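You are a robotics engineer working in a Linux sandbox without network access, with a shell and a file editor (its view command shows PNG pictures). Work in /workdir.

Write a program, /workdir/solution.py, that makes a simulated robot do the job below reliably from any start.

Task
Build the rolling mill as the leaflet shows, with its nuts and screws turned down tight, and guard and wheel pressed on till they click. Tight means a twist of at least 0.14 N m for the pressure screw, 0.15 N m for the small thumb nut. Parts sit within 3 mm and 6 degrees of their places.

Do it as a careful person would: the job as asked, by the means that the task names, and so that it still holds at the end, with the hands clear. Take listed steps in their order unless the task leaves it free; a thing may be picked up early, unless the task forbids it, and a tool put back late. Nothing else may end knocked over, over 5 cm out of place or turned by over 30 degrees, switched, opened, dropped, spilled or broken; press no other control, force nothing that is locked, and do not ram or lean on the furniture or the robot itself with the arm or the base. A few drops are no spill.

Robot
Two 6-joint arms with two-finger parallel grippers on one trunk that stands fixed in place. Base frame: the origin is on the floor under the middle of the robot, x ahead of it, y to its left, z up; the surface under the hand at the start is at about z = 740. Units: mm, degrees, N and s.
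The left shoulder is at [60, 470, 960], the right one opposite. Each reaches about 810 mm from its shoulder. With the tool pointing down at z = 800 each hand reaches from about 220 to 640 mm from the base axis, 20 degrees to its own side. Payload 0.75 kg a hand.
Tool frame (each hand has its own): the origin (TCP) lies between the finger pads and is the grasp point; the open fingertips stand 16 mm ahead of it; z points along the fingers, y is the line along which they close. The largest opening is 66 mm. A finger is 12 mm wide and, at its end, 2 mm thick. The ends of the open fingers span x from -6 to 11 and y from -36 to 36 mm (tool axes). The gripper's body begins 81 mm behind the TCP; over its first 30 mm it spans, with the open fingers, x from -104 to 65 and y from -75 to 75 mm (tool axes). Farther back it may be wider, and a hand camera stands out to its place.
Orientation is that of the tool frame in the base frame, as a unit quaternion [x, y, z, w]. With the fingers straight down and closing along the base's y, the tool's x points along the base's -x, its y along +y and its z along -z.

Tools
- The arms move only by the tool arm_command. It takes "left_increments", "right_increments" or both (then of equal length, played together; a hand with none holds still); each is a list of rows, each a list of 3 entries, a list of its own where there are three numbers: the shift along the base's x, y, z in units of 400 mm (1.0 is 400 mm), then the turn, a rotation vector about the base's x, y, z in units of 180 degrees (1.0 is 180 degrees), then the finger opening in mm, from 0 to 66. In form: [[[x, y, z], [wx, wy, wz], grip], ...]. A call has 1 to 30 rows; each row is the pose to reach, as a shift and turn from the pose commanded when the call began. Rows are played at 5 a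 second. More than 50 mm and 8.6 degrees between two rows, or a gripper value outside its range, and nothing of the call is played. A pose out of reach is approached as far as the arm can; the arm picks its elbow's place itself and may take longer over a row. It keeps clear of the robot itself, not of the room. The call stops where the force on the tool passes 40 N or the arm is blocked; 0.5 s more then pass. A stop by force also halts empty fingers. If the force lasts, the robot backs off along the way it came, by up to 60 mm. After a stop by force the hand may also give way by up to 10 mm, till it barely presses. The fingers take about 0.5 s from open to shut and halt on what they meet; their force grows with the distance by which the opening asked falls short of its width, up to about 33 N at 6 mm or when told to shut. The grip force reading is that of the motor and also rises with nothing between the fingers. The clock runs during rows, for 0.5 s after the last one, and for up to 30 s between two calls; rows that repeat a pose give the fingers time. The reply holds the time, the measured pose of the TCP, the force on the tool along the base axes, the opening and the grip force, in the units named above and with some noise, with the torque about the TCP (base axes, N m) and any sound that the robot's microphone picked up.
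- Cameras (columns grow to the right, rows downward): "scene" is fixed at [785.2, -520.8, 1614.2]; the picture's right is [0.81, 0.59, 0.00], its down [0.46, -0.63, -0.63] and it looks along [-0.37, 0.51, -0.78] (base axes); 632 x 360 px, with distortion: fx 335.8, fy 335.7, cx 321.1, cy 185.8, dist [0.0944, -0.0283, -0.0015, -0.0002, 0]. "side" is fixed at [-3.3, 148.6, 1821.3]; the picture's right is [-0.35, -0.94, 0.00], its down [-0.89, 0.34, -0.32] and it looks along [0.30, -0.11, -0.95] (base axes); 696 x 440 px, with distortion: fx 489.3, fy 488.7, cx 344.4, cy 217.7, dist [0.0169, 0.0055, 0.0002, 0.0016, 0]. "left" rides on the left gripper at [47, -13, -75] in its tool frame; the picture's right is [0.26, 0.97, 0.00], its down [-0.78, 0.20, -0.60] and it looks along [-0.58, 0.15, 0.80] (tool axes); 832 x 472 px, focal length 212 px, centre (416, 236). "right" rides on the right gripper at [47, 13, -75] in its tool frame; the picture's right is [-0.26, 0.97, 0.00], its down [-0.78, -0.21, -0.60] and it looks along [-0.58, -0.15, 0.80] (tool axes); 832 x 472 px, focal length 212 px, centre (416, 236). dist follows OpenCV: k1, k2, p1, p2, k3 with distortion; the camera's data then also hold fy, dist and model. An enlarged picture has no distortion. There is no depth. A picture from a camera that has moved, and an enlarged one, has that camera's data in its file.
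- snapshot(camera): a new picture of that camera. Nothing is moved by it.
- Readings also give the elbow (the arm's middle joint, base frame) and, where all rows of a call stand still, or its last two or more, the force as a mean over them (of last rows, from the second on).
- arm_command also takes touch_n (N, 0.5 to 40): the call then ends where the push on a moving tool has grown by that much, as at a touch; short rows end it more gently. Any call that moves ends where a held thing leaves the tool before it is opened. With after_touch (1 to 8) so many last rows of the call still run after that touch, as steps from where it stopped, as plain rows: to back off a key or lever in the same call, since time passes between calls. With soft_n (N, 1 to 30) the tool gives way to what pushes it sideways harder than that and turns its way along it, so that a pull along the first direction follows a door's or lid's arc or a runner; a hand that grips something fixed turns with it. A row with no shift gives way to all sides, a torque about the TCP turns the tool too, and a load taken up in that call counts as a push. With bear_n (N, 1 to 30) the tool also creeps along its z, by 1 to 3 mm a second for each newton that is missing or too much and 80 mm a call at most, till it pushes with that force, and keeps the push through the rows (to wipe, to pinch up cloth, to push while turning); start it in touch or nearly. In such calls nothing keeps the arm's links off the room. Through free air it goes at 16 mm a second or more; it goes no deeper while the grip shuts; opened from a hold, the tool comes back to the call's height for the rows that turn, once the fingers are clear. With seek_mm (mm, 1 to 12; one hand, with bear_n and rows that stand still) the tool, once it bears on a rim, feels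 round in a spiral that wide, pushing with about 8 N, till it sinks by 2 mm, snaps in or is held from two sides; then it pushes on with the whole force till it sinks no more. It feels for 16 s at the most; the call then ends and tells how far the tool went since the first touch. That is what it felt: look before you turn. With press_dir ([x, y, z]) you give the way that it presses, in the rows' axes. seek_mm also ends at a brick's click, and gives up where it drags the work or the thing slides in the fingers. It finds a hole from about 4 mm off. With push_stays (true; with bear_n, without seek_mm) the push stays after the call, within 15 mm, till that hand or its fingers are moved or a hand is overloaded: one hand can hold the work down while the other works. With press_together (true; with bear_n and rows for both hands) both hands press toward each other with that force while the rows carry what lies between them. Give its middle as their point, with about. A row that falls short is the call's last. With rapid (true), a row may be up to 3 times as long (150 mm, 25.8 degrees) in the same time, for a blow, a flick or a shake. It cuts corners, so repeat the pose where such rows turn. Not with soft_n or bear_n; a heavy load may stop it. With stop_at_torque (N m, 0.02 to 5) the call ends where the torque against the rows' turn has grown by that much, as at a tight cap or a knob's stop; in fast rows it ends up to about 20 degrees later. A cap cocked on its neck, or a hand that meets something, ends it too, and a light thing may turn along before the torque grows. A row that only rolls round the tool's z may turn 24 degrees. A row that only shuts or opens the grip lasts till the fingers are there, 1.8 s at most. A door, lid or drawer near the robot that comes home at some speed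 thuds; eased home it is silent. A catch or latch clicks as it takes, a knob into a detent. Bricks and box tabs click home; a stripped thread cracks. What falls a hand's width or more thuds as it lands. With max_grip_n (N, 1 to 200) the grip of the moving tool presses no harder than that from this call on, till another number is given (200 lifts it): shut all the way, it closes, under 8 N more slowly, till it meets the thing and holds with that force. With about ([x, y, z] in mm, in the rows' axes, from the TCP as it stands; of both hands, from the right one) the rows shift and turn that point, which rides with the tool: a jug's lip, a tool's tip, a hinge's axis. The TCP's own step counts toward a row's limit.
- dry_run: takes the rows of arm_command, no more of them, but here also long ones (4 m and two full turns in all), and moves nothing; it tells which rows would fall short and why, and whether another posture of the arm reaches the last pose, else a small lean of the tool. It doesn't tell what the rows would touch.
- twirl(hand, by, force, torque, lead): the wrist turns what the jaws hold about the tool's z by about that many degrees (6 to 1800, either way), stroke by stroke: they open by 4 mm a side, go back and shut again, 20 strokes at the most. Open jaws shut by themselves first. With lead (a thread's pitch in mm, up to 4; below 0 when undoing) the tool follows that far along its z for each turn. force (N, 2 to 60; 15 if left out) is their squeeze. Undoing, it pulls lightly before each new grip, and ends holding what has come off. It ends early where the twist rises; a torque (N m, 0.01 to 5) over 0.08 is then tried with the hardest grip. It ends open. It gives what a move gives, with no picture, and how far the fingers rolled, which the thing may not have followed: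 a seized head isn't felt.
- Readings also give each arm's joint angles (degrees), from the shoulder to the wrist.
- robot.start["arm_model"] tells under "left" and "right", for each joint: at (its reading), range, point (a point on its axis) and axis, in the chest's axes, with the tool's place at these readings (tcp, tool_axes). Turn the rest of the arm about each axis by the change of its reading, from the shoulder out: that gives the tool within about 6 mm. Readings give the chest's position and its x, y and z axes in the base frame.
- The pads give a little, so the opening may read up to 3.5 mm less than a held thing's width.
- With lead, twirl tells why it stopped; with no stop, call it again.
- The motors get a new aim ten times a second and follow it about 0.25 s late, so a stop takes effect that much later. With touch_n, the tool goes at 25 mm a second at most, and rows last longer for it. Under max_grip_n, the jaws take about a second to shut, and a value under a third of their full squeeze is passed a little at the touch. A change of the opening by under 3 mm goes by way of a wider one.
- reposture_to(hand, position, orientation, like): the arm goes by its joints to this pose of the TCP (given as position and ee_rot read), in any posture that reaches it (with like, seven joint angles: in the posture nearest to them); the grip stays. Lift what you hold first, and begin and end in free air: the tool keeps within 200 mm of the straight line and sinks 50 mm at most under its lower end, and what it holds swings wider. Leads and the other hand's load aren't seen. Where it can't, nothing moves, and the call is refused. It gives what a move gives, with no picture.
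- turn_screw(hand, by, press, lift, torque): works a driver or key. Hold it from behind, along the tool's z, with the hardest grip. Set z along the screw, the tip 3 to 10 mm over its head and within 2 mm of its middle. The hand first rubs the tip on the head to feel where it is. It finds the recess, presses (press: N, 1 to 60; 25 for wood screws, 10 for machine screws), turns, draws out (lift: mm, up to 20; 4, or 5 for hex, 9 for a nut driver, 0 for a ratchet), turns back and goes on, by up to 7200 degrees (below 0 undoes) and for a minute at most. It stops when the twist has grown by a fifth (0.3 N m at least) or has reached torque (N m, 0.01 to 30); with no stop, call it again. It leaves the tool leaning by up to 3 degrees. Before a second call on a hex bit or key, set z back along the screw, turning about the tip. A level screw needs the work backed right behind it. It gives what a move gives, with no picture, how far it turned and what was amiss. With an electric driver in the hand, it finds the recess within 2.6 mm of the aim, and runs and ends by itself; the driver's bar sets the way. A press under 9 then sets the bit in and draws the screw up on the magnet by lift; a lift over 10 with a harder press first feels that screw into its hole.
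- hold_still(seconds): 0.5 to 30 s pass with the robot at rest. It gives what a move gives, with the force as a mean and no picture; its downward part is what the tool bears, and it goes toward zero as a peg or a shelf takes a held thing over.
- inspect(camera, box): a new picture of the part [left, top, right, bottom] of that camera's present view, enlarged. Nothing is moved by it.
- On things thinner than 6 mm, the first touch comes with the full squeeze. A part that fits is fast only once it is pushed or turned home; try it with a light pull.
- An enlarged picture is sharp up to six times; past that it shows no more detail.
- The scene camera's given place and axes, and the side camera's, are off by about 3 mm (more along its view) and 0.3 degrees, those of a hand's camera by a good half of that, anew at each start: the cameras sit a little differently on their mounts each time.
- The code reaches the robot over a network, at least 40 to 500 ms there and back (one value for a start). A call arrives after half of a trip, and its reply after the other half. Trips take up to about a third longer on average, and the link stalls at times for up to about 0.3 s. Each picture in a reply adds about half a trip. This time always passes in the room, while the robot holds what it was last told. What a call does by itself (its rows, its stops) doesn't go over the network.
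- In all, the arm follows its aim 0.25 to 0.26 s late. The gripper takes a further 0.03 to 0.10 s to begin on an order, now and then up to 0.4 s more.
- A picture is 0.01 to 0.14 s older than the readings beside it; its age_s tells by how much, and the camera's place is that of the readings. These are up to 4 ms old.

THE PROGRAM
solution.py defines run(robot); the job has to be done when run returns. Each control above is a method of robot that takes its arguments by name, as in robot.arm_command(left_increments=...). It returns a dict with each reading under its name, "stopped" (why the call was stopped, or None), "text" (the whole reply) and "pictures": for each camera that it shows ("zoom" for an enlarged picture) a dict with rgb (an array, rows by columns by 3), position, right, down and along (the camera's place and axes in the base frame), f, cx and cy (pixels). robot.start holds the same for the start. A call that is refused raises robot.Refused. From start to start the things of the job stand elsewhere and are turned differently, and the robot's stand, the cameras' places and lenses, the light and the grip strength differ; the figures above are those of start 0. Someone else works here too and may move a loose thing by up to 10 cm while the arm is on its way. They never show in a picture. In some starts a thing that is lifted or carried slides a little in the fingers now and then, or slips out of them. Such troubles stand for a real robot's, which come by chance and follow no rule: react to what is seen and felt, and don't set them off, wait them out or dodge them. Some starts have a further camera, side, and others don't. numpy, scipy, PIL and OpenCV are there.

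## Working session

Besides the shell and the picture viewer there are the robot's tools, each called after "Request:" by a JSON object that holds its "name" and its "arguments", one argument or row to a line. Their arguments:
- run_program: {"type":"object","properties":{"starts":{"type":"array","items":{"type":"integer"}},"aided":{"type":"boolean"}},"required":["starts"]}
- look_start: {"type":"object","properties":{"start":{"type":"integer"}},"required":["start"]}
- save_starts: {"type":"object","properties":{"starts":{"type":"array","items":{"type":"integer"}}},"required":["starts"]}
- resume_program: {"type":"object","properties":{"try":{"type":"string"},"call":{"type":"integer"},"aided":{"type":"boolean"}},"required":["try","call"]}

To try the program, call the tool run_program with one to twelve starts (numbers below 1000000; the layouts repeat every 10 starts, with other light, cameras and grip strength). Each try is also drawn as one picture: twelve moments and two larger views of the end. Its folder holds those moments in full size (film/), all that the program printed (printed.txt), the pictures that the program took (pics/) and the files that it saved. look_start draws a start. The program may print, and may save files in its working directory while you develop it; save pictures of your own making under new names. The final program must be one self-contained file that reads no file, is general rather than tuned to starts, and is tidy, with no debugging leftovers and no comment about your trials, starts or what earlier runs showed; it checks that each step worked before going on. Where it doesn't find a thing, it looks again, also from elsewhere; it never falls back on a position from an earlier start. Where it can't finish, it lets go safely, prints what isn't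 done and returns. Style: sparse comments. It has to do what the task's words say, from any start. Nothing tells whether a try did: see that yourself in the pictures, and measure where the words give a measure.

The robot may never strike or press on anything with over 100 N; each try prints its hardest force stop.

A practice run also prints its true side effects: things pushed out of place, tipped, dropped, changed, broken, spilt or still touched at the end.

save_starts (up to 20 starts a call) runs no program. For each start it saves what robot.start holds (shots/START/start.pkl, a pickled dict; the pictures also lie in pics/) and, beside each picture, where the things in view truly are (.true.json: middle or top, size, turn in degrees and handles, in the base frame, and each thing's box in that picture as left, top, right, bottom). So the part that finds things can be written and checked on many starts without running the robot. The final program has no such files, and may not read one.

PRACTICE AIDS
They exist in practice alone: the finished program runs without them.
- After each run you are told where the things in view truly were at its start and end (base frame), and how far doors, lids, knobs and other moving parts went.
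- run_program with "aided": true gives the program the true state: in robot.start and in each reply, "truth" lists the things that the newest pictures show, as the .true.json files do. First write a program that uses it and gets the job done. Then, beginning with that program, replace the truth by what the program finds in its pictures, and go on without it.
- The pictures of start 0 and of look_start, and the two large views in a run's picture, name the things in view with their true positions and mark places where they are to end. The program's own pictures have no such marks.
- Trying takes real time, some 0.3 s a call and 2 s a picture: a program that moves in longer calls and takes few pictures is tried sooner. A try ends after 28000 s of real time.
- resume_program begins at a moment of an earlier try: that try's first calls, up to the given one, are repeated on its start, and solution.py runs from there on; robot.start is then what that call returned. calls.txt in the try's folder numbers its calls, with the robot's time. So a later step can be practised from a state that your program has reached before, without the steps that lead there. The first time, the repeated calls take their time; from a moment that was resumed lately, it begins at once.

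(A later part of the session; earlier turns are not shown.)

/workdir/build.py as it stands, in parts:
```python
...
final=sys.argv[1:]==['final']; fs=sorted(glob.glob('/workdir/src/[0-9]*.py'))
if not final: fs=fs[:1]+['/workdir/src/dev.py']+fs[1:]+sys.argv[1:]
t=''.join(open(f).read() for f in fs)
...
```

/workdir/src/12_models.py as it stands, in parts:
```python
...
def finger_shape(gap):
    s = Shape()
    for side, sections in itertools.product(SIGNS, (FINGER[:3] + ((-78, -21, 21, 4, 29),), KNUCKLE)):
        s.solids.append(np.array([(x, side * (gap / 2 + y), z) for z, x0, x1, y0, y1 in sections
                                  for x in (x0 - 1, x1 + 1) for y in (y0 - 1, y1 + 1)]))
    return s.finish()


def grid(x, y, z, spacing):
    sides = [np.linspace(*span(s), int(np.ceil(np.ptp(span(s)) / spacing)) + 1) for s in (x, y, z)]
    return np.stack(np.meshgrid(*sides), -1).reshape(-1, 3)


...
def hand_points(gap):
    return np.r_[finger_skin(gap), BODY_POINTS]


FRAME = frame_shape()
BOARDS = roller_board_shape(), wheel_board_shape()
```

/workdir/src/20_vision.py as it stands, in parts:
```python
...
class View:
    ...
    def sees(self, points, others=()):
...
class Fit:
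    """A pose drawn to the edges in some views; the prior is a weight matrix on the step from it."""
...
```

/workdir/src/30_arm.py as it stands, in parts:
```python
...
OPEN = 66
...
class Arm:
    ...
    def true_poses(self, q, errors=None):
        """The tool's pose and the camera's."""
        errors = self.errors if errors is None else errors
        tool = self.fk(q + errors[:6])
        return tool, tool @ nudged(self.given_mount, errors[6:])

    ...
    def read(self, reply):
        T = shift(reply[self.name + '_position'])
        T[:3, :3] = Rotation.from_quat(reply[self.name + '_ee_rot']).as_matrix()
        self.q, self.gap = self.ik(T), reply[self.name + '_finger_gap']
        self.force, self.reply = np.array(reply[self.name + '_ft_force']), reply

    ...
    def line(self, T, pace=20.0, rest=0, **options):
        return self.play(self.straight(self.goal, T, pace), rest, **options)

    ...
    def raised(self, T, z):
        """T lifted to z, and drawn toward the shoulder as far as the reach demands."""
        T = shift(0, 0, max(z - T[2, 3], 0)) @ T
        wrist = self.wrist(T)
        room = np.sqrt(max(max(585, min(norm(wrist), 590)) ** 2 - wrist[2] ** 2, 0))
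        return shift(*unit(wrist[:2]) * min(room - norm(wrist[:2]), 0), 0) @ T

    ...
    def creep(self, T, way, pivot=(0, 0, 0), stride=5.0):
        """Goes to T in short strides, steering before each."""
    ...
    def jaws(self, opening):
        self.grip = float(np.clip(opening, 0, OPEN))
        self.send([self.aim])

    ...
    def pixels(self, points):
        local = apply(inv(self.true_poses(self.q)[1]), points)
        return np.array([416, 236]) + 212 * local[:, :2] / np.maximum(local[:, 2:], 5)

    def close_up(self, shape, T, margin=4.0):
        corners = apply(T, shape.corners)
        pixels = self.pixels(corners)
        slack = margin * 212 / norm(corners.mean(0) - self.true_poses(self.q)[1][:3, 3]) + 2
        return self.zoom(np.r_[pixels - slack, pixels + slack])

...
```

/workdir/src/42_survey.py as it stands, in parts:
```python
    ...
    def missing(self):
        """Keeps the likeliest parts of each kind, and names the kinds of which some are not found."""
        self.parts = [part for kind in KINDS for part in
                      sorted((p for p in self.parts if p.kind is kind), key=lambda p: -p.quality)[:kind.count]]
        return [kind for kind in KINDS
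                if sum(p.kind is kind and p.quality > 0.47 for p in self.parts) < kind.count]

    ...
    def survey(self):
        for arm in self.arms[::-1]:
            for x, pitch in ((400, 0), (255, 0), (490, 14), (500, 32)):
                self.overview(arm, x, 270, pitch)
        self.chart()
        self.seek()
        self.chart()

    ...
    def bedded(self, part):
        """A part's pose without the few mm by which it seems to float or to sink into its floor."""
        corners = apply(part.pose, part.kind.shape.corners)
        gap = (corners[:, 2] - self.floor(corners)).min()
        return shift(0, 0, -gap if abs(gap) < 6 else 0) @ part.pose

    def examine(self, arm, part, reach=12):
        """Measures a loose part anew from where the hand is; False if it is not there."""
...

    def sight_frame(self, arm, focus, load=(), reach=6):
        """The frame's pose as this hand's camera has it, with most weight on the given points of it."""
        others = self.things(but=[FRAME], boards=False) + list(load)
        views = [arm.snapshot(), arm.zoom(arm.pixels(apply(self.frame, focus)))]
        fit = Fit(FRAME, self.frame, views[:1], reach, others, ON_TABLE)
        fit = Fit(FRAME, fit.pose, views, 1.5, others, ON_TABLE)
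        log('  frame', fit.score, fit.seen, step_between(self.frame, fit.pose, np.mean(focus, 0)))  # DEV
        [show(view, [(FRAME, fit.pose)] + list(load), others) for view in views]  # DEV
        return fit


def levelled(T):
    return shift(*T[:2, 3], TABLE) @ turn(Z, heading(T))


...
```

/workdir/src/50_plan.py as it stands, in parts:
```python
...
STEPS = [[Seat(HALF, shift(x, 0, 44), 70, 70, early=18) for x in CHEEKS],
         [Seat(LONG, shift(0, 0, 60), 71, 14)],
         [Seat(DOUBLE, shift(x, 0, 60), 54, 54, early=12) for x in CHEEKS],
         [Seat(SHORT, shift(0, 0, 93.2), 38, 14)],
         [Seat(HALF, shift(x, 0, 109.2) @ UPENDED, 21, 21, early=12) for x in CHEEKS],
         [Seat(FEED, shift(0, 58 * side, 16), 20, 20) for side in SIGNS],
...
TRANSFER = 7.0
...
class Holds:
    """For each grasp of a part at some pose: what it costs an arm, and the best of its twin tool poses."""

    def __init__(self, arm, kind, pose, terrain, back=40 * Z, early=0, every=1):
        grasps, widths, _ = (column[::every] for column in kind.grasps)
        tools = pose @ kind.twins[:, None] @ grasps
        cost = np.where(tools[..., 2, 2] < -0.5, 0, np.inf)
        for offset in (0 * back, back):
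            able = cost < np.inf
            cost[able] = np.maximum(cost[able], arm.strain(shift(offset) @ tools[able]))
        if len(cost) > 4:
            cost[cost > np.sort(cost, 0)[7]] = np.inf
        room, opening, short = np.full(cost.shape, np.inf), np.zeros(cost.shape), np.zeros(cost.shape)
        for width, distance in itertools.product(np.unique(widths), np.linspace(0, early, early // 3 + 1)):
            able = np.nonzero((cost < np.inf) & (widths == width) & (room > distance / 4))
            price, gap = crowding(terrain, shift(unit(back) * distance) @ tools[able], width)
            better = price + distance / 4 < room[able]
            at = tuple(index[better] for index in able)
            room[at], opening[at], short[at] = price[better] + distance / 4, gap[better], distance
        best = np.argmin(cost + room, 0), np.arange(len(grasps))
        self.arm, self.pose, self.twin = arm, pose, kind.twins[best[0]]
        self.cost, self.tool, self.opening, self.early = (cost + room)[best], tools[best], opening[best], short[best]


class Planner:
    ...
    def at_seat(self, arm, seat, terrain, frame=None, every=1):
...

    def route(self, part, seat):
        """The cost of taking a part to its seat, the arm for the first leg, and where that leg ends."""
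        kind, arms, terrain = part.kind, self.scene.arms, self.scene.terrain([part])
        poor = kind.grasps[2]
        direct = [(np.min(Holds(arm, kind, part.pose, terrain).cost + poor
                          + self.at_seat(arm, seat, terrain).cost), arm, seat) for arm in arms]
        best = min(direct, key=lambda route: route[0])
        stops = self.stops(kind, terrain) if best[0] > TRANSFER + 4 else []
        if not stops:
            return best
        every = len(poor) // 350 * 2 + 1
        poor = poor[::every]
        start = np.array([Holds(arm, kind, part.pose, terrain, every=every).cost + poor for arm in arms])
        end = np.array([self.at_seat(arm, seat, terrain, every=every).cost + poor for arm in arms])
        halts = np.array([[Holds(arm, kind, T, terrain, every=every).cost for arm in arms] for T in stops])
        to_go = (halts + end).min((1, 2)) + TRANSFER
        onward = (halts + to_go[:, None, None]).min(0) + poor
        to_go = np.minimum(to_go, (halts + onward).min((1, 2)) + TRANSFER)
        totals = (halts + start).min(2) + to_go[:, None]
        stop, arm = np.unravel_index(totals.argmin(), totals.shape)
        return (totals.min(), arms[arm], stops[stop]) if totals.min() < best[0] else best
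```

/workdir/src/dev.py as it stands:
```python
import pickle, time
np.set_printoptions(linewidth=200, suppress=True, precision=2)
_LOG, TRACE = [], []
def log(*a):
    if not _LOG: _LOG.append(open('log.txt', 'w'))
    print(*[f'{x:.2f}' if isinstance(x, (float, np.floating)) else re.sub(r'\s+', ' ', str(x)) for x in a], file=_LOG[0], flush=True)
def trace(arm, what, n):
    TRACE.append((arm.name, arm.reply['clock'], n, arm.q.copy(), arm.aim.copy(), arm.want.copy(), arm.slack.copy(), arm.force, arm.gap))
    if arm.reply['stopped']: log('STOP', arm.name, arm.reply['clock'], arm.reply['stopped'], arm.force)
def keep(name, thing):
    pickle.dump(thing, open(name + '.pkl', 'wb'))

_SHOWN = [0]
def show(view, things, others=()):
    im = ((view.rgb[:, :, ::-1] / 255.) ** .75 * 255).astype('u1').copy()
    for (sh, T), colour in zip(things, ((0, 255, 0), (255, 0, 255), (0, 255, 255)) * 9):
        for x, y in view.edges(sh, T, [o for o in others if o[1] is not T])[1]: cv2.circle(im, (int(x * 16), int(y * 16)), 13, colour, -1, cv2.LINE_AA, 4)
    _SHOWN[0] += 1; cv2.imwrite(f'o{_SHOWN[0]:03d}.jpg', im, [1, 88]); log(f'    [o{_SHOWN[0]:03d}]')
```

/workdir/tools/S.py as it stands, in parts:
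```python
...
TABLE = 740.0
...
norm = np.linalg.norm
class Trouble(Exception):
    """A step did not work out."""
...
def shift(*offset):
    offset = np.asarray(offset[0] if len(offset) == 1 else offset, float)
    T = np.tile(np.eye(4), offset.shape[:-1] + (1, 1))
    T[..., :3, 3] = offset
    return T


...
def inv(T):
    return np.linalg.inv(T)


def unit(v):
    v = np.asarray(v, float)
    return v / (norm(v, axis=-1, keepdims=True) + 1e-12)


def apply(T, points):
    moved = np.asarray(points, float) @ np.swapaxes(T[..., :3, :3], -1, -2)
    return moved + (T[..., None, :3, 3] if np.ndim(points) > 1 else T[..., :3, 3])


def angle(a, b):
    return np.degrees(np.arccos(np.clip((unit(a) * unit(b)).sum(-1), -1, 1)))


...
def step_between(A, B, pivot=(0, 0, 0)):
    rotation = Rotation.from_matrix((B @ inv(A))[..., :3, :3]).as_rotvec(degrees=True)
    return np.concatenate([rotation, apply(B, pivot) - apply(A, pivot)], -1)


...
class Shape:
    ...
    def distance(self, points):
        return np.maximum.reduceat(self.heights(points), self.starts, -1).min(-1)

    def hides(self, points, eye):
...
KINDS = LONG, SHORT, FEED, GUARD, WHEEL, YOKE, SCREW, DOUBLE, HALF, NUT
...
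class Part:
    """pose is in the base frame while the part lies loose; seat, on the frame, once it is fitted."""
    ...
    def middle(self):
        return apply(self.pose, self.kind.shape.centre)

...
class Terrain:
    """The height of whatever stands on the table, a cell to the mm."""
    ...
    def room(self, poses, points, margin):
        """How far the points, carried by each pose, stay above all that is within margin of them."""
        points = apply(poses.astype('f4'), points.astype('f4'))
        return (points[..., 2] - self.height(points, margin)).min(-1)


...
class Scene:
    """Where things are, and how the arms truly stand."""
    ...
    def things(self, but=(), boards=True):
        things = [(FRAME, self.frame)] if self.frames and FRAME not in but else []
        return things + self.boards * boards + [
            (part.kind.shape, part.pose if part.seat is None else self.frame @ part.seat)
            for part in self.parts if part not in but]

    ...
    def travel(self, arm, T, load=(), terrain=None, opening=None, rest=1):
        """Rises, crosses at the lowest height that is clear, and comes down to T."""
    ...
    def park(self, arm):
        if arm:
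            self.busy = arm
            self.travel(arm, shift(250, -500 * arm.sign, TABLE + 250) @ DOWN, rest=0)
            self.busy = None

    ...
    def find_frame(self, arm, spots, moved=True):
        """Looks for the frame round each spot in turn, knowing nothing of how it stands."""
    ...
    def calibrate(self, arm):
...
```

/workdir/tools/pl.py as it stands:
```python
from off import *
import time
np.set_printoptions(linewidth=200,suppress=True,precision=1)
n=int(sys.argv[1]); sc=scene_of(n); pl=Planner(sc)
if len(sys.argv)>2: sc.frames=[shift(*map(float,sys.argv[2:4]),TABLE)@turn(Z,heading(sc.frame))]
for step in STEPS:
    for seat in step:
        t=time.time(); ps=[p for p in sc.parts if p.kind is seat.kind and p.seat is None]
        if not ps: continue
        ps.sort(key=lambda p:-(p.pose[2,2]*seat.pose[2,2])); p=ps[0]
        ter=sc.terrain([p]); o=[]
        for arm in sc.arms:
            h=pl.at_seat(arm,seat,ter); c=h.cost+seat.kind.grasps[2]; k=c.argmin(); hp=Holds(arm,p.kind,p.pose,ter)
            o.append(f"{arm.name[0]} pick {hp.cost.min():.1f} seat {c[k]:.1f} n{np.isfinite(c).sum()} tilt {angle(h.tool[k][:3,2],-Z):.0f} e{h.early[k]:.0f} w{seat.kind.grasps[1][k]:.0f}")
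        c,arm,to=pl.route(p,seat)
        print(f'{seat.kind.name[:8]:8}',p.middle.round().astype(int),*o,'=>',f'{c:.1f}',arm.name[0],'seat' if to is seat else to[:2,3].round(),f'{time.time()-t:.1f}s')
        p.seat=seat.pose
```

```bash
cd /workdir; python3 - <<'E'
p='/workdir/src/50_plan.py'; t=open(p).read()
t=t.replace(t[t.index("    def route("):],'''    def route(self, part, seat, frames=None):
        """The cost of taking a part to its seat, the arm for the first leg, and where that leg ends.

        With frames, the frame's coming path, the first leg ends on the table and clear of that path.
        """
        kind, arms, terrain = part.kind, self.scene.arms, self.scene.terrain([part])
        poor, best, site = kind.grasps[2], (np.inf, None, None), (terrain, None)
        if frames is None:
            best = min(((np.min(Holds(arm, kind, part.pose, terrain).cost + poor + self.at_seat(arm, seat, *site).cost),
                         arm, seat) for arm in arms), key=lambda route: route[0])
            if best[0] < TRANSFER + 4:
                return best
            stops = self.stops(kind, terrain)
        else:
            site = Terrain(self.scene.backdrop, []), frames[-1]
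            stops = self.stops(kind, terrain, lambda spots: near_path(spots, frames, kind.shape.radius))
        if not stops:
            return best
        every = len(poor) // 350 * 2 + 1
        poor = poor[::every]
        start = np.array([Holds(arm, kind, part.pose, terrain, every=every).cost + poor for arm in arms])
        end = np.array([self.at_seat(arm, seat, *site, every).cost + poor for arm in arms])
        halts = np.array([[Holds(arm, kind, T, terrain, every=every).cost for arm in arms] for T in stops])
        to_go = (halts + end).min((1, 2)) + TRANSFER
        onward = (halts + to_go[:, None, None]).min(0) + poor
        to_go = np.minimum(to_go, (halts + onward).min((1, 2)) + TRANSFER)
        totals = (halts + start).min(2) + np.minimum(to_go, np.inf if frames is None else 50)[:, None]
        stop, arm = np.unravel_index(totals.argmin(), totals.shape)
        return (totals.min(), arms[arm], stops[stop]) if totals.min() < best[0] else best
''')
open(p,'w').write(t)
p='/workdir/src/55_haul.py'; t=open(p).read()
t+='''

def near_path(spots, frames, radius):
    """Whether each spot lies near the frame's path, or ahead of it where the hand goes."""
    path = np.r_[frames[:, :2, 3], frames[-1:, :2, 3] + 120 * unit(frames[-1:, :2, 3] - frames[:1, :2, 3])]
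    local = apply(inv(frames), np.c_[spots, np.full(len(spots), TABLE)])
    return ((abs(local[..., :2] - (-12, 0)) < 96 + radius).all(2).any(0)
            | (norm(spots - path[-1], axis=1) < 95 + radius))
'''
open(p,'w').write(t)
E
cat > src/60_work.py <<'E'


# ---------------------------------------------------------------- handling

class Load:
    """A part in a hand; hold is its pose in the tool's axes."""

    def __init__(self, arm, part, hold, width):
        self.arm, self.part, self.hold, self.width = arm, part, hold, width
        self.kind, self.shape = part.kind, part.kind.shape

    @property
    def pose(self):
        return self.arm.pose @ self.hold

    @property
    def points(self):
        return apply(self.hold, self.shape.corners)

    def check(self):
        if not -5 < self.arm.gap - self.width < 2.5:
            raise Trouble(f'the {self.kind.name} is not in the fingers')

    def measure(self, others):
        """Finds how the part really sits between the pads."""
        self.check()
        view = self.arm.close_up(self.shape, self.pose, 5)
        axes = np.kron(np.eye(2), view.tool[:3, :3])
        prior = axes @ np.diag(np.array([0.7, 3, 0.7, 2, 1, 1.5]) ** -2) @ axes.T
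        fit = Fit(self.shape, self.pose, [view], 4, others, prior)
        log('  held', self.kind.name, fit.score, fit.seen, step_between(self.hold, inv(view.tool) @ fit.pose, self.shape.centre), self.arm.gap)  # DEV
        show(view, [(self.shape, fit.pose)], others)  # DEV
        self.hold = inv(view.tool) @ fit.pose


class Fitter:
    def __init__(self, robot):
        self.robot, self.scene = robot, Scene(robot)
        self.planner = Planner(self.scene)

    def standoff(self, arm, tool, terrain, distance=45):
        """A pose behind the given one from which the open hand can look at the work."""
        for rise in range(0, 100, 10):
            T = arm.raised(tool @ shift(0, 0, -distance), tool[2, 3] - distance * tool[2, 2] + rise)
            if terrain.room(T, hand_points(OPEN), 10) > 8:
                break
        return T

    def pick(self, arm, part, onward):
        """Grasps and lifts a part, by the grasp that suits both where it lies and the onward costs."""
        scene, kind = self.scene, part.kind
        grasps, widths, poor = kind.grasps
        seen_from = None
        for _ in range(4):
            terrain, pose = scene.terrain([part]), scene.bedded(part)
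            holds = Holds(arm, kind, pose, terrain)
            if seen_from is not None:
                near = Holds(arm, kind, pose, terrain, near=seen_from)
                holds = near if (near.cost + poor + onward).min() < (holds.cost + poor + onward).min() + 2.5 else holds
            k = (holds.cost + poor + onward).argmin()
            if (holds.cost + onward)[k] == np.inf:
                raise Trouble(f'there is no grasp for the {kind.name}')
            tool = part.pose @ inv(pose) @ holds.tool[k]
            if seen_from is not None and near is holds:
                break
            scene.travel(arm, self.standoff(arm, tool, scene.terrain()), opening=OPEN, rest=3)
            if not scene.examine(arm, part):
                scene.parts.remove(part)
                raise Trouble(f'the {kind.name} is not where it was')
            scene.review(arm, part)
            seen_from = tool
        log('pick', arm.name, kind.name, part.middle, 'cost', holds.cost[k], poor[k], onward[k], 'tilt', angle(tool[:3, 2], -Z), 'open', holds.opening[k], widths[k])  # DEV
        way = tool[:3, 2]
        depth = 16 - apply(inv(tool) @ part.pose, kind.shape.corners)[:, 2].min()
        arm.grip = holds.opening[k]
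        arm.line(shift(-way * (min(depth, 22) + 12)) @ tool, 10, rest=2)
        if not arm.creep(tool, way, (0, 0, 10), 7):
            raise Trouble(f'the hand met something by the {kind.name}')
        load = Load(arm, part, inv(arm.pose) @ part.pose, widths[k])
        load.grasp, load.hold = k, shift(0, -(apply(load.hold, apply(inv(part.pose) @ tool, (0, 0, 0))))[1], 0) @ load.hold
        arm.jaws(0)
        log('  gap', arm.gap, arm.force)  # DEV
        load.check()
        arm.line(shift(0, 0, 40) @ arm.goal, 10)
        load.check()
        return load

    def let_go(self, arm, opening, back=35):
        arm.jaws(opening)
        arm.line(arm.goal @ shift(0, 0, -back), 9, rest=1)

    def set_down(self, load, pose):
        arm, part, scene = load.arm, load.part, self.scene
        terrain = scene.terrain([part])
        holds = Holds(arm, load.kind, pose, terrain)
        target = pose @ holds.twin[load.grasp] @ inv(self.twin_held(load))
        scene.travel(arm, shift(0, 0, 22) @ target @ inv(load.hold), load.points, terrain, rest=2)
        load.measure(scene.things([part], boards=False))
        arm.line(shift(0, 0, 14) @ target @ inv(load.hold), 8, rest=1)
        arm.creep(shift(0, 0, 3) @ target @ inv(load.hold), -Z, load.hold[:3, 3], 6)
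        arm.line(shift(0, 0, -6) @ arm.goal, 3, rest=1)
        part.pose = load.pose
        log('set down', load.kind.name, step_between(target, part.pose), arm.force)  # DEV
        self.let_go(arm, max(holds.opening[load.grasp], load.width + 5))
        arm.jaws(OPEN)
        if not scene.examine(arm, part, 8):
            scene.parts.remove(part)

    def twin_held(self, load):
        """The twin turn between the part as it was seen and as its grasp is listed."""
        twins, grasp = load.kind.twins, load.kind.grasps[0][load.grasp]
        steps = step_between(load.hold @ twins @ grasp, np.eye(4))
        return twins[norm(steps, axis=1).argmin()]

    def hover(self, load, seat):
        """Carries a part to just short of its seat; the seat's twin that it takes, and how it is let go."""
        arm, scene = load.arm, self.scene
        terrain = scene.terrain([load.part])
        holds, k = self.planner.at_seat(arm, seat, terrain), load.grasp
        twin = holds.twin[k] @ inv(self.twin_held(load))
        scene.travel(arm, scene.frame @ seat.short(seat.travel + 18) @ twin @ inv(load.hold), load.points, terrain, rest=3)
        return twin, holds.opening[k], holds.early[k]

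    def aim(self, load, seat, twin):
        """Measures part and frame in one camera; the tool's pose with the part seated, and the way in."""
        scene, arm = self.scene, load.arm
        load.measure(scene.things([load.part], boards=False))
        load.part.pose = load.pose
        fit = scene.sight_frame(arm, apply(seat.short(seat.entry - 5), load.shape.centre * (1, 1, 0) + grid(28, 40, 12, 99)))
        if fit.score < 0.35:
            raise Trouble('the frame is not where it was')
        return fit.pose @ seat.pose @ twin @ inv(load.hold), fit.pose[:3, :3] @ seat.way

    def engage(self, load, seat, twin, depth):
        """Brings the part to its seat's mouth and in by depth; tries again where it lands on the rim."""
        arm = load.arm
        for _ in range(5):
            tool, way = self.aim(load, seat, twin)
            arm.creep(shift(-way * (seat.entry + 2)) @ tool, way, load.hold[:3, 3])
            before = step_between(tool, arm.pose, load.hold[:3, 3])
            arm.line(shift(way * (depth + 2)) @ arm.goal, 3, rest=1)
            left = (tool[:3, 3] - arm.pose[:3, 3]) @ way
            log('  engage', seat.kind.name, 'before', before, 'in', seat.entry - left, 'of', depth, step_between(tool, arm.pose, load.hold[:3, 3]), arm.force)  # DEV
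            if seat.entry - left > depth - 4:
                return tool, way
            arm.line(shift(-way * (seat.entry + 15)) @ tool, 6, rest=2)
        raise Trouble(f'the {seat.kind.name} does not go in')

    def insert(self, load, seat):
        arm, part = load.arm, load.part
        twin, opening, early = self.hover(load, seat)
        tool, way = self.engage(load, seat, twin, min(9, seat.entry - early))
        arm.line(shift(way * (2 - early if not early else -early)) @ tool, 6, rest=2)
        log('  in', seat.kind.name, 'early', early, step_between(tool, arm.pose, load.hold[:3, 3]), arm.force)  # DEV
        arm.jaws(opening)
        arm.line(shift(-way * (min(seat.travel, 60) + 20)) @ arm.goal, 9, rest=2)
        part.seat = seat.pose @ twin
        arm.jaws(OPEN)
        self.seated(arm, part)

    def seated(self, arm, part):
        scene = self.scene
        frame = scene.sight_frame(arm, apply(part.seat, part.kind.shape.centre + grid(30, 40, 20, 99))).pose
        others = [(FRAME, frame)] + [(p.kind.shape, frame @ p.seat) for p in scene.parts if p.seat is not None and p is not part]
        view = arm.close_up(part.kind.shape, frame @ part.seat, 8)
        fit = Fit(part.kind.shape, frame @ part.seat, [view], 4, others)
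        show(view, [(part.kind.shape, fit.pose)], others)  # DEV
        log('seated', part.kind.name, fit.score, fit.seen, step_between(part.seat, inv(frame) @ fit.pose, part.kind.shape.centre))  # DEV

    def fetch(self, seat):
        """Brings a part for the seat into a hand that can fit it."""
        scene, planner = self.scene, self.planner
        for _ in range(6):
            loose = [part for part in scene.parts if part.kind is seat.kind and part.seat is None]
            routes = [(*planner.route(part, seat), part) for part in loose]
            cost, arm, end, part = min(routes, key=lambda route: route[0], default=(np.inf,) * 4)
            if cost == np.inf:
                raise Trouble(f'there is no way to bring a {seat.kind.name} to its place')
            terrain = scene.terrain([part])
            log('route', seat.kind.name, cost, arm.name, 'seat' if end is seat else end[:3, 3], arm.reply['clock'])  # DEV
            if end is seat:
                return self.pick(arm, part, planner.at_seat(arm, seat, terrain).cost)
            self.set_down(self.pick(arm, part, Holds(arm, part.kind, end, terrain).cost), end)
        raise Trouble(f'the {seat.kind.name} could not be brought to its place')

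    def bring_frame_near(self):
        scene = self.scene
        haul = self.planner.haul()
        if not haul:
            return
        arm, grasp, frames, in_way = haul
        for part in in_way:
            seat = next(seat for step in STEPS for seat in step if seat.kind is part.kind)
            cost, helper, end = self.planner.route(part, seat, frames)
            if cost == np.inf:
                raise Trouble(f'the {part.kind.name} cannot be moved out of the way')
            self.set_down(self.pick(helper, part, Holds(helper, part.kind, end, scene.terrain([part])).cost), end)
        self.pull(arm, grasp, frames)

    def pull(self, arm, grasp, frames):
        scene = self.scene
        scene.travel(arm, self.standoff(arm, scene.frame @ grasp, scene.terrain()), opening=OPEN, rest=3)
        fit = scene.sight_frame(arm, grasp[:3, 3] + grid(60, 30, 30, 99))
        tools = fit.pose @ inv(frames[0]) @ frames @ grasp
        arm.grip = 44
        arm.line(tools[0] @ shift(0, 0, -28), 10, rest=2)
        arm.creep(tools[0], tools[0][:3, 2], stride=8)
        arm.jaws(0)
        log('  socket gap', arm.gap)  # DEV
        way, ahead, k = unit(frames[-1][:3, 3] + frames[-1][:3, :3] @ grasp[:3, 3] - apply(frames[0], grasp[:3, 3])), 0.0, 0
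        for _ in range(len(tools) + 12):
            k = min(k + 2, len(tools) - 1)
            arm.line(shift(way * ahead + 11 * Z) @ tools[k], 7, rest=1)
            short = (tools[k][:3, 3] - arm.pose[:3, 3]) @ way
            log('  pull', k, 'ahead', ahead, 'short', short, step_between(tools[k], arm.pose), arm.force, arm.gap)  # DEV
            if k == len(tools) - 1 and short < 4:
                break
            ahead, k = min(ahead + min(0.7 * short, 8), 40), max(k - int(short / 10), 0)
        arm.line(arm.pose, 6, rest=1)
        scene.frames.append(levelled(arm.pose @ inv(grasp)))
        self.let_go(arm, 44)
        scene.find_frame(arm, [scene.frame[:2, 3]], moved=False)
E
python3 - <<'E'
p='/workdir/src/50_plan.py'; t=open(p).read()
t=t.replace("back=40 * Z, early=0, every=1):","back=40 * Z, early=0, every=1, near=None):")
t=t.replace("""        for offset in (0 * back, back):
""","""        if near is not None:
            cost[((tools[..., :3, :3] * near[:3, :3]).sum((2, 3)) < 2.85)] = np.inf
        for offset in (0 * back, back):
""")
open(p,'w').write(t)
p='/workdir/src/42_survey.py'; t=open(p).read()
t=t.replace('''    def sight_frame(''','''    def review(self, arm, target):
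        """Measures anew what stands close to a part that is about to be grasped."""
        for part in [p for p in self.parts if p is not target and p.seat is None]:
            corners = apply(part.pose, part.kind.shape.corners)
            close = target.kind.shape.distance(apply(inv(target.pose), corners)).min() < 30
            if close and arm.sees(corners).mean() > 0.7 and not self.examine(arm, part):
                self.parts.remove(part)

    def sight_frame(''')
open(p,'w').write(t)
p='/workdir/src/30_arm.py'; t=open(p).read()
t=t.replace('''    def close_up(''','''    def sees(self, points):
        tool, camera = self.true_poses(self.q)
        hidden = finger_shape(round(self.gap)).hides(apply(inv(tool), points), apply(inv(tool), camera[:3, 3]))
        return ~hidden & (abs(self.pixels(points) - (416, 236)) < (410, 230)).all(1)

    def close_up(''')
open(p,'w').write(t)
t=open('/workdir/src/dev.py').read()
t+='''
def save_state(f, name):
    sc = f.scene
    keep(name, dict(arms=[{k: v for k, v in a.__dict__.items() if k not in ('robot', 'reply')} for a in sc.arms], frames=sc.frames, sightings=sc.sightings,
                    parts=[(KINDS.index(p.kind), p.pose, p.quality, p.seat, p.spread) for p in sc.parts], boards=[(BOARDS.index(s), T) for s, T in sc.boards],
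                    backdrop=sc.backdrop, inland=sc.inland, busy=sc.busy and sc.arms.index(sc.busy)))
    log('SAVED', name, 'clock', max(a.reply['clock'] for a in sc.arms), 'call', getattr(f.robot, 'ncalls', None))
def load_state(robot, path):
    import types
    s = pickle.load(open(path, 'rb')); real = robot.start
    f = Fitter(types.SimpleNamespace(start=pickle.load(open('/workdir/shots/0/start.pkl', 'rb')))); sc = f.scene; f.robot = sc.robot = robot
    for a, d in zip(sc.arms, s['arms']):
        a.__dict__.update(d); a.robot = robot
        if real and 'clock' in real: a.reply = real
    sc.frames, sc.sightings, sc.backdrop, sc.inland = s['frames'], s['sightings'], s['backdrop'], s['inland']
    sc.boards = [(BOARDS[k], T) for k, T in s['boards']]; sc.busy = None if s['busy'] is None else sc.arms[s['busy']]
    for k, T, q, seat, spread in s['parts']:
        p = Part(KINDS[k], T, q, types.SimpleNamespace(pose=shift(400, 0, 1050))); p.seat, p.spread = seat, spread; sc.parts.append(p)
    return f
class Counting:
    """counts the calls, so that a saved state names the call to resume from"""
    def __init__(self, robot): self._r, self.ncalls, self.start, self.Refused = robot, 0, robot.start, robot.Refused
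    def __getattr__(self, name):
        def call(**k):
            self.ncalls += 1
            return getattr(self._r, name)(**k)
        return call
def guarded(fn):
    import traceback
    try: fn()
    except Exception:
        log(traceback.format_exc().replace('\\n', ' | ')); print(traceback.format_exc()[-600:])
'''
open('/workdir/src/dev.py','w').write(t)
E
cat > mains/m5.py <<'E'


def run(robot):
    f=Fitter(Counting(robot)); sc=f.scene
    def go():
        for arm in sc.arms: sc.park(arm)
        spots=[(480,30),(400,30),(580,30)]
        for arm in sc.arms:
            sc.find_frame(arm,spots,moved=not sc.frames); sc.calibrate(arm); spots=[sc.frame[:2,3]]+spots
        sc.survey(); log('missing',[k.name for k in sc.missing()],[(p.kind.name[:5],p.middle.round(),round(float(p.quality),2)) for p in sc.parts])
        save_state(f,'surveyed')
        f.bring_frame_near(); save_state(f,'hauled')
        for i,step in enumerate(STEPS[:2]):
            for seat in step: f.insert(f.fetch(seat),seat)
            save_state(f,f'step{i}')
    guarded(go)
E
python3 build.py mains/m5.py; python3 tools/pl.py 6 345 -52 2>&1 | tail -22
```

```text
1860 lines
half bea [408 132 757] l pick 0.0 seat 1.4 n153 tilt 40 e0 w25 r pick inf seat 1.4 n153 tilt 40 e0 w25 => 2.9 l seat 0.6s
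half bea [504 337 758] l pick 0.1 seat 2.7 n56 tilt 50 e0 w25 r pick inf seat 1.7 n153 tilt 40 e0 w25 => 4.7 l seat 0.2s
long rol [516 214 765] l pick 0.0 seat 4.8 n20 tilt 10 e0 w32 r pick inf seat 2.8 n40 tilt 0 e0 w32 => 5.4 l seat 0.2s
double b [402 206 763] l pick 0.0 seat 0.9 n616 tilt 10 e0 w25 r pick inf seat 0.9 n616 tilt 0 e0 w25 => 1.0 l seat 0.8s
double b [301  53 760] l pick 0.2 seat 3.1 n172 tilt 50 e0 w25 r pick 3.0 seat 0.9 n608 tilt 0 e0 w25 => 4.6 l seat 0.3s
short ro [580 226 765] l pick 0.0 seat 0.9 n58 tilt 20 e0 w32 r pick inf seat 0.8 n80 tilt 0 e0 w32 => 1.6 l seat 0.2s
half bea [451 287 754] l pick 0.0 seat 3.6 n130 tilt 0 e6 w25 r pick inf seat 3.0 n130 tilt 0 e6 w25 => 3.6 l seat 0.2s
half bea [378 291 755] l pick 0.0 seat 6.3 n33 tilt 50 e12 w25 r pick inf seat 3.5 n120 tilt 0 e9 w25 => 9.1 l seat 0.2s
feed tab [563 -85 778] l pick inf seat 1.2 n222 tilt 20 e0 w44 r pick 0.0 seat 1.2 n222 tilt 20 e0 w44 => 1.4 r seat 0.4s
feed tab [ 484 -260  779] l pick inf seat inf n0 tilt 90 e0 w44 r pick 0.0 seat 1.5 n58 tilt 0 e0 w44 => 1.5 r seat 0.1s
guard    [ 659 -446  795] l pick inf seat inf n0 tilt 180 e0 w49 r pick 0.1 seat 1.7 n180 tilt 40 e0 w49 => 2.1 r seat 0.3s
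yoke     [ 610 -228  755] l pick inf seat 0.6 n212 tilt 10 e0 w20 r pick 1.1 seat 0.6 n212 tilt 10 e0 w20 => 2.7 r seat 0.2s
yoke     [ 367 -418  754] l pick inf seat 3.6 n42 tilt 50 e0 w20 r pick 0.0 seat 0.8 n192 tilt 0 e0 w20 => inf l seat 0.6s
nut      [ 641 -324  753] l pick inf seat 1.3 n10 tilt 0 e0 w22 r pick 0.0 seat 1.3 n10 tilt 0 e0 w22 => 10.2 r [ 498. -534.] 0.9s
nut      [ 405 -511  754] l pick inf seat inf n0 tilt 180 e0 w22 r pick 0.0 seat 2.9 n10 tilt 0 e0 w22 => 2.9 r seat 0.3s
nut      [ 460 -477  754] l pick inf seat inf n0 tilt 180 e0 w22 r pick 0.0 seat 1.3 n10 tilt 0 e0 w22 => 1.3 r seat 0.3s
nut      [ 482 -414  756] l pick inf seat inf n0 tilt 180 e0 w22 r pick 0.0 seat 1.3 n10 tilt 0 e0 w22 => 2.6 r seat 0.2s
pressure [ 685 -287  775] l pick inf seat 3.2 n10 tilt 0 e0 w29 r pick 0.0 seat 2.1 n10 tilt 0 e0 w29 => 10.6 r [ 462. -138.] 0.5s
wheel    [ 566 -402  794] l pick inf seat 3.1 n136 tilt 55 e0 w12 r pick 0.0 seat 2.9 n136 tilt 55 e0 w12 => 3.0 r seat 0.4s
```

Request:
{"name": "run_program", "arguments": {
  "starts": [16]
}}

```text
start 16: the program ran to its end; ended at 422 s after 277 calls; force stops 0; side effects: none; picture: runs/016_start16/film.png
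truly, at the start (base frame, mm): mill frame middle [398.0, -74.0, 810.0], turned 90.0 degrees; long roller middle [519.0, 212.0, 773.0], turned -2.0 degrees; short roller middle [583.0, 224.0, 773.0], turned -2.0 degrees; half bearing middle [411.0, 129.0, 757.0], turned 173.0 degrees; double bearing middle [407.0, 203.0, 765.0], turned -123.0 degrees; half bearing middle [456.0, 285.0, 757.0], turned -92.0 degrees; feed table middle [483.0, -261.0, 782.0], turned 47.0 degrees; cheek yoke middle [608.0, -229.0, 758.0], turned -173.0 degrees; half bearing middle [511.0, 335.0, 754.0], turned 161.0 degrees; double bearing middle [304.0, 53.0, 756.0], turned -26.0 degrees; half bearing middle [384.0, 287.0, 757.0], turned -92.0 degrees; feed table middle [565.0, -87.0, 773.0], turned -71.0 degrees; cheek yoke middle [367.0, -420.0, 758.0], turned -111.0 degrees; pressure screw middle [294.0, -347.0, 770.0], turned 147.0 degrees; small thumb nut middle [650.0, -328.0, 747.0], turned 149.0 degrees; small thumb nut middle [483.0, -417.0, 756.0], turned 91.0 degrees
truly, at the end (base frame, mm): mill frame middle [398.0, -74.0, 810.0], turned 90.0 degrees; long roller middle [519.0, 212.0, 773.0], turned -2.0 degrees; short roller middle [583.0, 224.0, 773.0], turned -2.0 degrees; half bearing middle [397.0, -107.0, 792.0], turned -90.0 degrees; double bearing middle [407.0, 203.0, 765.0], turned -123.0 degrees; half bearing middle [456.0, 285.0, 757.0], turned -92.0 degrees; feed table middle [483.0, -261.0, 782.0], turned 47.0 degrees; cheek yoke middle [608.0, -229.0, 758.0], turned -173.0 degrees; half bearing middle [398.0, -16.0, 792.0], turned -90.0 degrees; double bearing middle [304.0, 53.0, 756.0], turned -26.0 degrees; half bearing middle [384.0, 287.0, 757.0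], turned -92.0 degrees; feed table middle [565.0, -87.0, 773.0], turned -71.0 degrees; cheek yoke middle [367.0, -420.0, 758.0], turned -111.0 degrees; pressure screw middle [294.0, -347.0, 770.0], turned 147.0 degrees; small thumb nut middle [650.0, -328.0, 747.0], turned 149.0 degrees; small thumb nut middle [483.0, -417.0, 756.0], turned 91.0 degrees
Traceback (most recent call last):
  File "solution.py", line 141, in guarded
    try: fn()
         ~~^^
  File "solution.py", line 1858, in go
    for seat in step: f.insert(f.fetch(seat),seat)
                               ~~~~~~~^^^^^^
  File "solution.py", line 1800, in fetch
    raise Trouble(f'there is no way to bring a {seat.kind.name} to its place')
<run_path>.Trouble: there is no way to bring a long roller to its place
```

```bash
cd /workdir; grep -v '^  rec\|^note\|^find' runs/016_start16/log.txt | cut -c1-200 | head -150
```

```text
 rec True [('wheel', 0.45), ('wheel', 0.45), ('wheel', 0.45), ('wheel', 0.4), ('wheel', 0.3)] [0.64 0.87 0. 0.64]
 rec False [('feed t', 0.85), ('feed t', 0.85), ('feed t', 0.41), ('yoke', 0.29), ('yoke', 0.21)] [0.88 0.93 0. 1. ]
 rec False [('yoke', 0.74), ('yoke', 0.73), ('yoke', 0.28), ('short ', 0.16), ('feed t', 0.17)] [0.86 0.74 0. 1. ]
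 rec True [('yoke', 0.33), ('feed t', 0.23), ('feed t', 0.23), ('feed t', 0.18), ('feed t', 0.16)] [0.53 0.92 0.34 0.89]
 rec False [('short ', 0.06), ('short ', 0.05), ('short ', 0.06), ('feed t', 0.0), ('feed t', 0.21)] [0.21 0.83 0.27 0.38]
 rec False [('pressu', 0.72), ('pressu', 0.4), ('feed t', 0.18), ('feed t', 0.19), ('feed t', 0.07)] [0.79 0.84 0. 1. ]
 rec False [('yoke', 0.15), ('yoke', 0.14), ('yoke', 0.13), ('pressu', 0.05), ('pressu', 0.04)] [0.44 0.97 0.66 0.89]
 rec False [('yoke', 0.68), ('yoke', 0.68), ('yoke', 0.22), ('pressu', 0.18), ('pressu', 0.17)] [0.85 0.64 0. 1. ]
 rec False [('nut', 0.86), ('nut', 0.57), ('nut', 0.5), ('double', 0.07), ('double', 0.08)] [0.86 1. 0. 1. ]
 rec False [('nut', 0.87), ('nut', 0.64), ('nut', 0.57), ('double', 0.0), ('double', 0.0)] [0.88 0.99 0. 1. ]
 rec False [('double', 0.25), ('double', 0.19), ('double', 0.14), ('nut', 0.07), ('nut', 0.04)] [0.39 0.98 0.36 0.85]
 rec False [('nut', 0.85), ('nut', 0.76), ('nut', 0.73), ('double', 0.13), ('double', 0.08)] [0.86 0.97 0. 1. ]
 rec False [('half b', 0.67), ('half b', 0.51), ('half b', 0.44)] [0.69 0.95 0. 1. ]
 rec False [] 0
 rec False [('feed t', 0.16), ('feed t', 0.23), ('feed t', 0.15), ('yoke', 0.15), ('yoke', 0.1)] [0.35 0.86 0.39 0.67]
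 rec False [('pressu', 0.0), ('pressu', 0.16), ('pressu', 0.04), ('yoke', 0.17), ('yoke', 0.03)] [0.32 0.97 0.99 0.74]
 rec False [('double', 0.75), ('double', 0.37), ('double', 0.34), ('guard', 0.15), ('guard', 0.14)] [0.77 0.95 0. 1. ]
 rec False [('nut', 0.81), ('nut', 0.61), ('nut', 0.59), ('double', 0.0), ('double', 0.0)] [0.85 0.91 0. 1. ]
 rec False [] 0
 rec True [('wheel', 0.56), ('wheel', 0.56), ('wheel', 0.52), ('wheel', 0.52), ('wheel', 0.34)] [0.59 0.91 0. 0.93]
 rec False [('feed t', 0.85), ('feed t', 0.36), ('feed t', 0.28), ('yoke', 0.29), ('yoke', 0.27)] [0.87 0.94 0. 1. ]
 rec False [('feed t', 0.17), ('feed t', 0.16), ('long r', 0.12), ('short ', 0.09), ('feed t', 0.07)] [0.44 0.87 0.57 1. ]
 rec False [('feed t', 0.24), ('yoke', 0.21), ('yoke', 0.2), ('yoke', 0.2), ('feed t', 0.21)] [0.51 0.86 0.34 0.65]
 rec False [('wheel', 0.6), ('wheel', 0.58), ('wheel', 0.42)] [0.64 0.9 0. 1. ]
 rec False [] 0
 rec False [('guard', 0.86), ('guard', 0.67), ('guard', 0.37), ('double', 0.18), ('double', 0.13)] [0.94 0.97 0. 0.79]
 rec True [('nut', 0.4), ('nut', 0.35), ('nut', 0.34), ('nut', 0.31), ('nut', 0.32)] [0.67 0.99 0. 0.51]
 rec False [('nut', 0.19), ('nut', 0.16), ('nut', 0.14)] [0.32 0.74 0.32 1. ]
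 rec False [('nut', 0.23), ('nut', 0.19), ('nut', 0.15)] [0.38 0.4 0.05 1. ]
 rec True [('short ', 0.51), ('short ', 0.49), ('short ', 0.48), ('long r', 0.46), ('long r', 0.46)] [0.61 0.74 0. 0.82]
 rec True [('yoke', 0.3), ('yoke', 0.28), ('yoke', 0.26), ('yoke', 0.25), ('yoke', 0.13)] [0.72 0.77 0.53 1. ]
 rec False [('yoke', 0.23), ('short ', 0.17), ('yoke', 0.19), ('feed t', 0.16), ('feed t', 0.15)] [0.48 0.92 0.51 1. ]
 rec False [] 0
 rec False [] 0
 rec False [] 0
 rec False [] 0
 rec False [('double', 0.78), ('double', 0.44), ('double', 0.3), ('nut', 0.13), ('nut', 0.08)] [0.84 0.87 0. 1. ]
 rec False [('nut', 0.09), ('nut', 0.05), ('nut', 0.02)] [0.3 1. 0.7 1. ]
 rec False [('half b', 0.71), ('half b', 0.68), ('half b', 0.57)] [0.72 0.98 0. 1. ]
 rec True [('half b', 0.67), ('half b', 0.58), ('half b', 0.48), ('half b', 0.45), ('half b', 0.39)] [0.67 1. 0. 1. ]
 rec False [('half b', 0.85), ('half b', 0.45), ('half b', 0.33)] [0.87 0.95 0. 1. ]
 rec False [('short ', 0.62), ('long r', 0.34), ('long r', 0.26), ('feed t', 0.26), ('short ', 0.21)] [0.77 0.66 0.01 1. ]
 rec False [('short ', 0.1), ('short ', 0.11), ('short ', 0.07), ('feed t', 0.12), ('feed t', 0.0)] [0.39 0.83 0.71 0.82]
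 rec False [] 0
 rec False [] 0
 rec False [('nut', 0.22), ('nut', 0.21), ('nut', 0.21)] [0.37 0.85 0.19 0.67]
 rec True [('long r', 0.55), ('long r', 0.54), ('short ', 0.54), ('short ', 0.53), ('short ', 0.35)] [0.63 0.75 0. 1. ]
 rec True [('short ', 0.61), ('short ', 0.6), ('long r', 0.55), ('long r', 0.55), ('long r', 0.33)] [0.69 0.79 0. 1. ]
 rec True [('yoke', 0.35), ('yoke', 0.27), ('yoke', 0.26), ('feed t', 0.23), ('feed t', 0.22)] [0.71 0.88 0.47 0.98]
 rec True [('yoke', 0.31), ('yoke', 0.33), ('yoke', 0.32), ('yoke', 0.3), ('yoke', 0.28)] [0.51 0.8 0.32 0.88]
 rec False [] 0
 rec False [] 0
 rec False [('pressu', 0.25), ('pressu', 0.19), ('pressu', 0.17)] [0.51 0.53 0.33 1. ]
 rec False [] 0
 rec False [('guard', 0.18), ('guard', 0.14), ('guard', 0.12), ('double', 0.09), ('double', 0.07)] [0.4 0.78 0.37 0.66]
 rec False [] 0
 rec True [('pressu', 0.35), ('pressu', 0.33), ('pressu', 0.33), ('pressu', 0.3), ('pressu', 0.27)] [0.62 0.92 0.16 0.59]
 rec False [('pressu', 0.22), ('pressu', 0.21), ('pressu', 0.16)] [0.63 0.71 0.18 0.43]
 rec False [] 0
 rec False [('double', 0.18), ('guard', 0.09), ('double', 0.1), ('guard', 0.09), ('guard', 0.08)] [0.27 0.88 0.28 1. ]
 rec False [('double', 0.14), ('double', 0.14), ('guard', 0.13), ('guard', 0.1), ('guard', 0.1)] [0.28 0.85 0.44 1. ]
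board 0.90 0.77 [ 0.1 -0.32 0.07 1.03 -0.62 -3.08] [480.35 215.56 736.92] -2.13
board 0.81 0.54 [ 0.17 -0.27 -1.96 0.89 0.99 -0.82] [ 476.04 -310.56 739.18] 0.01
 rec True [('long r', 0.49), ('long r', 0.49), ('long r', 0.48), ('short ', 0.47), ('short ', 0.47)] [0.6 0.66 0. 0.84]
 rec False [('pressu', 0.18), ('pressu', 0.18), ('pressu', 0.16), ('yoke', 0.03), ('yoke', 0.03)] [0.3 0.49 0.15 0.85]
 rec False [] 0
 rec False [] 0
 rec False [('double', 0.76), ('double', 0.28), ('double', 0.24), ('nut', 0.29), ('nut', 0.2)] [0.82 0.96 0. 0.8 ]
 rec False [('pressu', 0.14), ('pressu', 0.13), ('pressu', 0.2)] [0.3 0.77 0.46 1. ]
 rec False [] 0
 rec True [('long r', 0.56), ('short ', 0.48), ('short ', 0.46), ('short ', 0.33), ('yoke', 0.32)] [0.66 0.73 0. 0.91]
 rec False [('yoke', 0.18), ('long r', 0.14), ('yoke', 0.15), ('yoke', 0.15), ('feed t', 0.14)] [0.45 0.95 0.59 1. ]
 rec False [] 0
 rec False [('pressu', 0.2), ('pressu', 0.11), ('pressu', 0.11)] [0.45 0.59 0.12 0.57]
 rec False [('feed t', 0.06), ('yoke', 0.02), ('feed t', 0.03), ('yoke', 0.01), ('yoke', 0.01)] [0.21 0.88 0.61 0.67]
 rec False [] 0
 rec False [('yoke', 0.02), ('yoke', 0.02), ('yoke', 0.01), ('pressu', 0.01), ('pressu', 0.01)] [0.09 0.94 0.72 0.62]
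 rec False [] 0
 rec False [('nut', 0.61), ('nut', 0.6), ('nut', 0.56)] [0.61 0.97 0. 1. ]
 rec True [('double', 0.33), ('nut', 0.35), ('nut', 0.34), ('nut', 0.35), ('nut', 0.33)] [0.51 0.43 0.01 1. ]
 rec True [('nut', 0.31), ('nut', 0.28), ('nut', 0.28), ('nut', 0.28), ('nut', 0.26)] [0.48 0.95 0.34 1. ]
 rec False [('pressu', 0.78), ('pressu', 0.23), ('short ', 0.08), ('short ', 0.09), ('short ', 0.11)] [0.8 0.94 0. 1. ]
 rec False [('nut', 0.89), ('nut', 0.58), ('nut', 0.51)] [0.89 0.99 0. 0.9 ]
board 0.92 0.79 [-0.23 -0. -0.89 3.47 0.01 -4.1 ] [482.53 215.87 735.9 ] -2.06
board 0.83 0.75 [ 0.46 -0.28 0.11 -2.85 -3.76 0.01] [ 473.15 -313.76 740.01] 0.11
missing [] [('long ', array([516., 215., 767.]), 0.56), ('short', array([580., 226., 765.]), 0.61), ('feed ', array([ 485., -260., 779.]), 0.85), ('feed ', array([564., -85., 778.]), 0.85), ('guard', 
SAVED surveyed clock 226.30 call 156
haul 20.30 stay [163.88] left [345.3 -51.64] 89.01 []
 frame 0.78 0.43 [-0.13 0.21 -0.04 -1.11 -0.21 0.16]
 [o001]
 [o002]
 creep [ 0.15 0.22 -0.75 -10.02 -4.14 21.67] [-7.5 17.2 9.1]
 creep [ 0.05 0.23 -0.79 -13.82 -4.31 27.4 ] [-7.4 15.9 10.4]
 creep [ 0.05 0.23 -0.79 -17.72 -4.38 33.25] [-8.7 14.7 9.3]
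 creep [ -0.06 0.23 -0.83 -21.62 -4.35 38.99] [-7.6 14.4 9.4]
 socket gap 0.00
 pull 2 ahead 0.00 short -16.16 [ -0.14 0.16 0.56 -16.91 -2.63 42.07] [ 6. -20.7 -4.7] 0.00
 pull 5 ahead -11.32 short -5.42 [ 0. 0.35 0.63 -6.36 -4.68 43.42] [ 4.9 -21.7 -5.2] 0.00
SAVED hauled clock 262.20 call 176
route half bearing 2.53 left seat 262.20
 examine half bearing 0.77 [0.79 0.97 0. 0.9 ] [-0.28 0.43 -0.14 0.19 0.12 -7.43]
 [o003]
 rec False [('long r', 0.15), ('long r', 0.13), ('long r', 0.09)] [0.26 0.54 0.19 1. ]
 examine long roller 0.41 [0.63 0.43 0. 1. ] [-0.99 0.07 -0.31 -3.51 1.39 4.92]
 [o004]
 examine half bearing 0.85 [0.86 0.99 0.01 1. ] [ -4.13 -10.99 -0.65 -2.32 -1.75 -2.6 ]
 [o005]
pick left half bearing [504.11 337.35 750.46] cost 1.14 1.88 0.43 tilt 54.02 open 37.00 25
 creep [ 6.67 -7.35 2.87 -7.94 0.72 18.61] [-12.9 -0.6 5.3]
 creep [ 7.05 -6.12 4.21 0.15 5.36 1.76] [-14.1 -0.8 5.6]
 creep [ 5.7 -4.6 4.64 4.28 4.41 -2.47] [-16.3 -0.6 5.6]
 gap 24.00 [-10.6 -0.7 5.4]
 held half bearing 0.85 0.56 [-0.27 -0.62 1.8 0.97 0.43 -0.6 ] 24.00
 [o006]
 frame 0.84 0.54 [ 0.01 0.16 -0.04 -0.03 0.03 0.11]
 [o007]
 [o008]
 creep [ 5.85 -1.13 0.62 -13.59 2.86 36.38] [ 8.2 -25.3 -0.8]
 creep [ 4.24 -2.04 1.01 -4.84 7.5 28.89] [ 9.5 -24.9 -1.5]
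 creep [ 2.66 -2.09 0.93 -2.43 6.45 21.9 ] [ 8.3 -23.9 -1.8]
 creep [ 1.38 -1.51 0.27 -1.37 4.72 16.3 ] [ 8. -21.8 -1.6]
 engage half bearing before [ 1.38 -1.51 0.27 -1.17 4.71 88.3 ] in -10.62 of 9 [ 0.84 -1.39 0.39 -2.1 5.21 81.37] [ 6.7 -18.6 -1.5]
 held half bearing 0.88 0.56 [-0.34 0.24 0.32 0.15 -0.01 -0.03] 24.20
 [o009]
 frame 0.82 0.53 [ 0.02 0.15 0. -0.11 0.39 0.25]
 [o010]
 [o011]
 creep [ 0.12 -1.29 0.23 -1.96 4.34 23.48] [ 5.3 -13.9 1. ]
 creep [-0.54 -0.98 -0.01 -1.77 3.56 18.59] [ 1.5 -4.3 3.6]
 creep [-0.44 -0.61 -0.38 -1.61 2.74 11.55] [-0.4 -0.9 3.3]
 engage half bearing before [-0.44 -0.61 -0.38 -1.43 2.71 83.55] in -0.18 of 9 [-0.45 -0.25 -0.46 -3.17 3.41 70.31] [-3. 6.2 0.4]
 held half bearing 0.87 0.56 [-0.26 0.04 0.1 0.01 0.01 0.06] 24.20
 [o012]
 frame 0.84 0.50 [ 0.03 0.14 -0.02 -0.25 0.17 0.09]
 [o013]
 [o014]
 creep [ 0.2 -0.38 0.22 -1.46 3.8 2.98] [ 3.6 -7.5 2.4]
 creep [-0.31 -0.09 -0.2 -1.92 1.74 4.56] [ 0.4 -4.3 3.4]
 creep [-0.46 0.06 -0.64 -2.43 0.18 3.28] [ 0.4 -4.2 4.8]
 engage half bearing before [-0.46 0.06 -0.64 -2.26 0.13 75.28] in 1.09 of 9 [-0.56 -0.65 -0.76 -1.3 1.16 69.24] [ 2.2 -10.2 10.5]
 held half bearing 0.88 0.56 [-0.33 0.13 0.05 0.07 0.07 -0.16] 24.20
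 [o015]
 frame 0.84 0.49 [ 0.03 0.15 0.01 -0.39 0.19 0.19]
 [o016]
 [o017]
 creep [ 0.39 0.22 0.14 -0.68 4.92 -2.81] [ 4.3 -12.1 0.7]
 creep [-0.28 0.25 -0.07 -0.71 1.71 0.09] [ 1.8 -5.6 3.9]
 creep [-0.44 0.45 -0.37 -0.79 0.05 1.36] [ 1.7 -3.6 4.4]
 engage half bearing before [-0.44 0.45 -0.37 -0.61 0.01 73.36] in 5.15 of 9 [-0.91 -0.29 -0.5 0.25 0.17 64.99] [ 4.7 -6.3 4.6]
 in half bearing early 0.00 [-3.09 0.13 -2. -0.45 -1.6 18.03] [ 11.5 -16.8 9.7]
```

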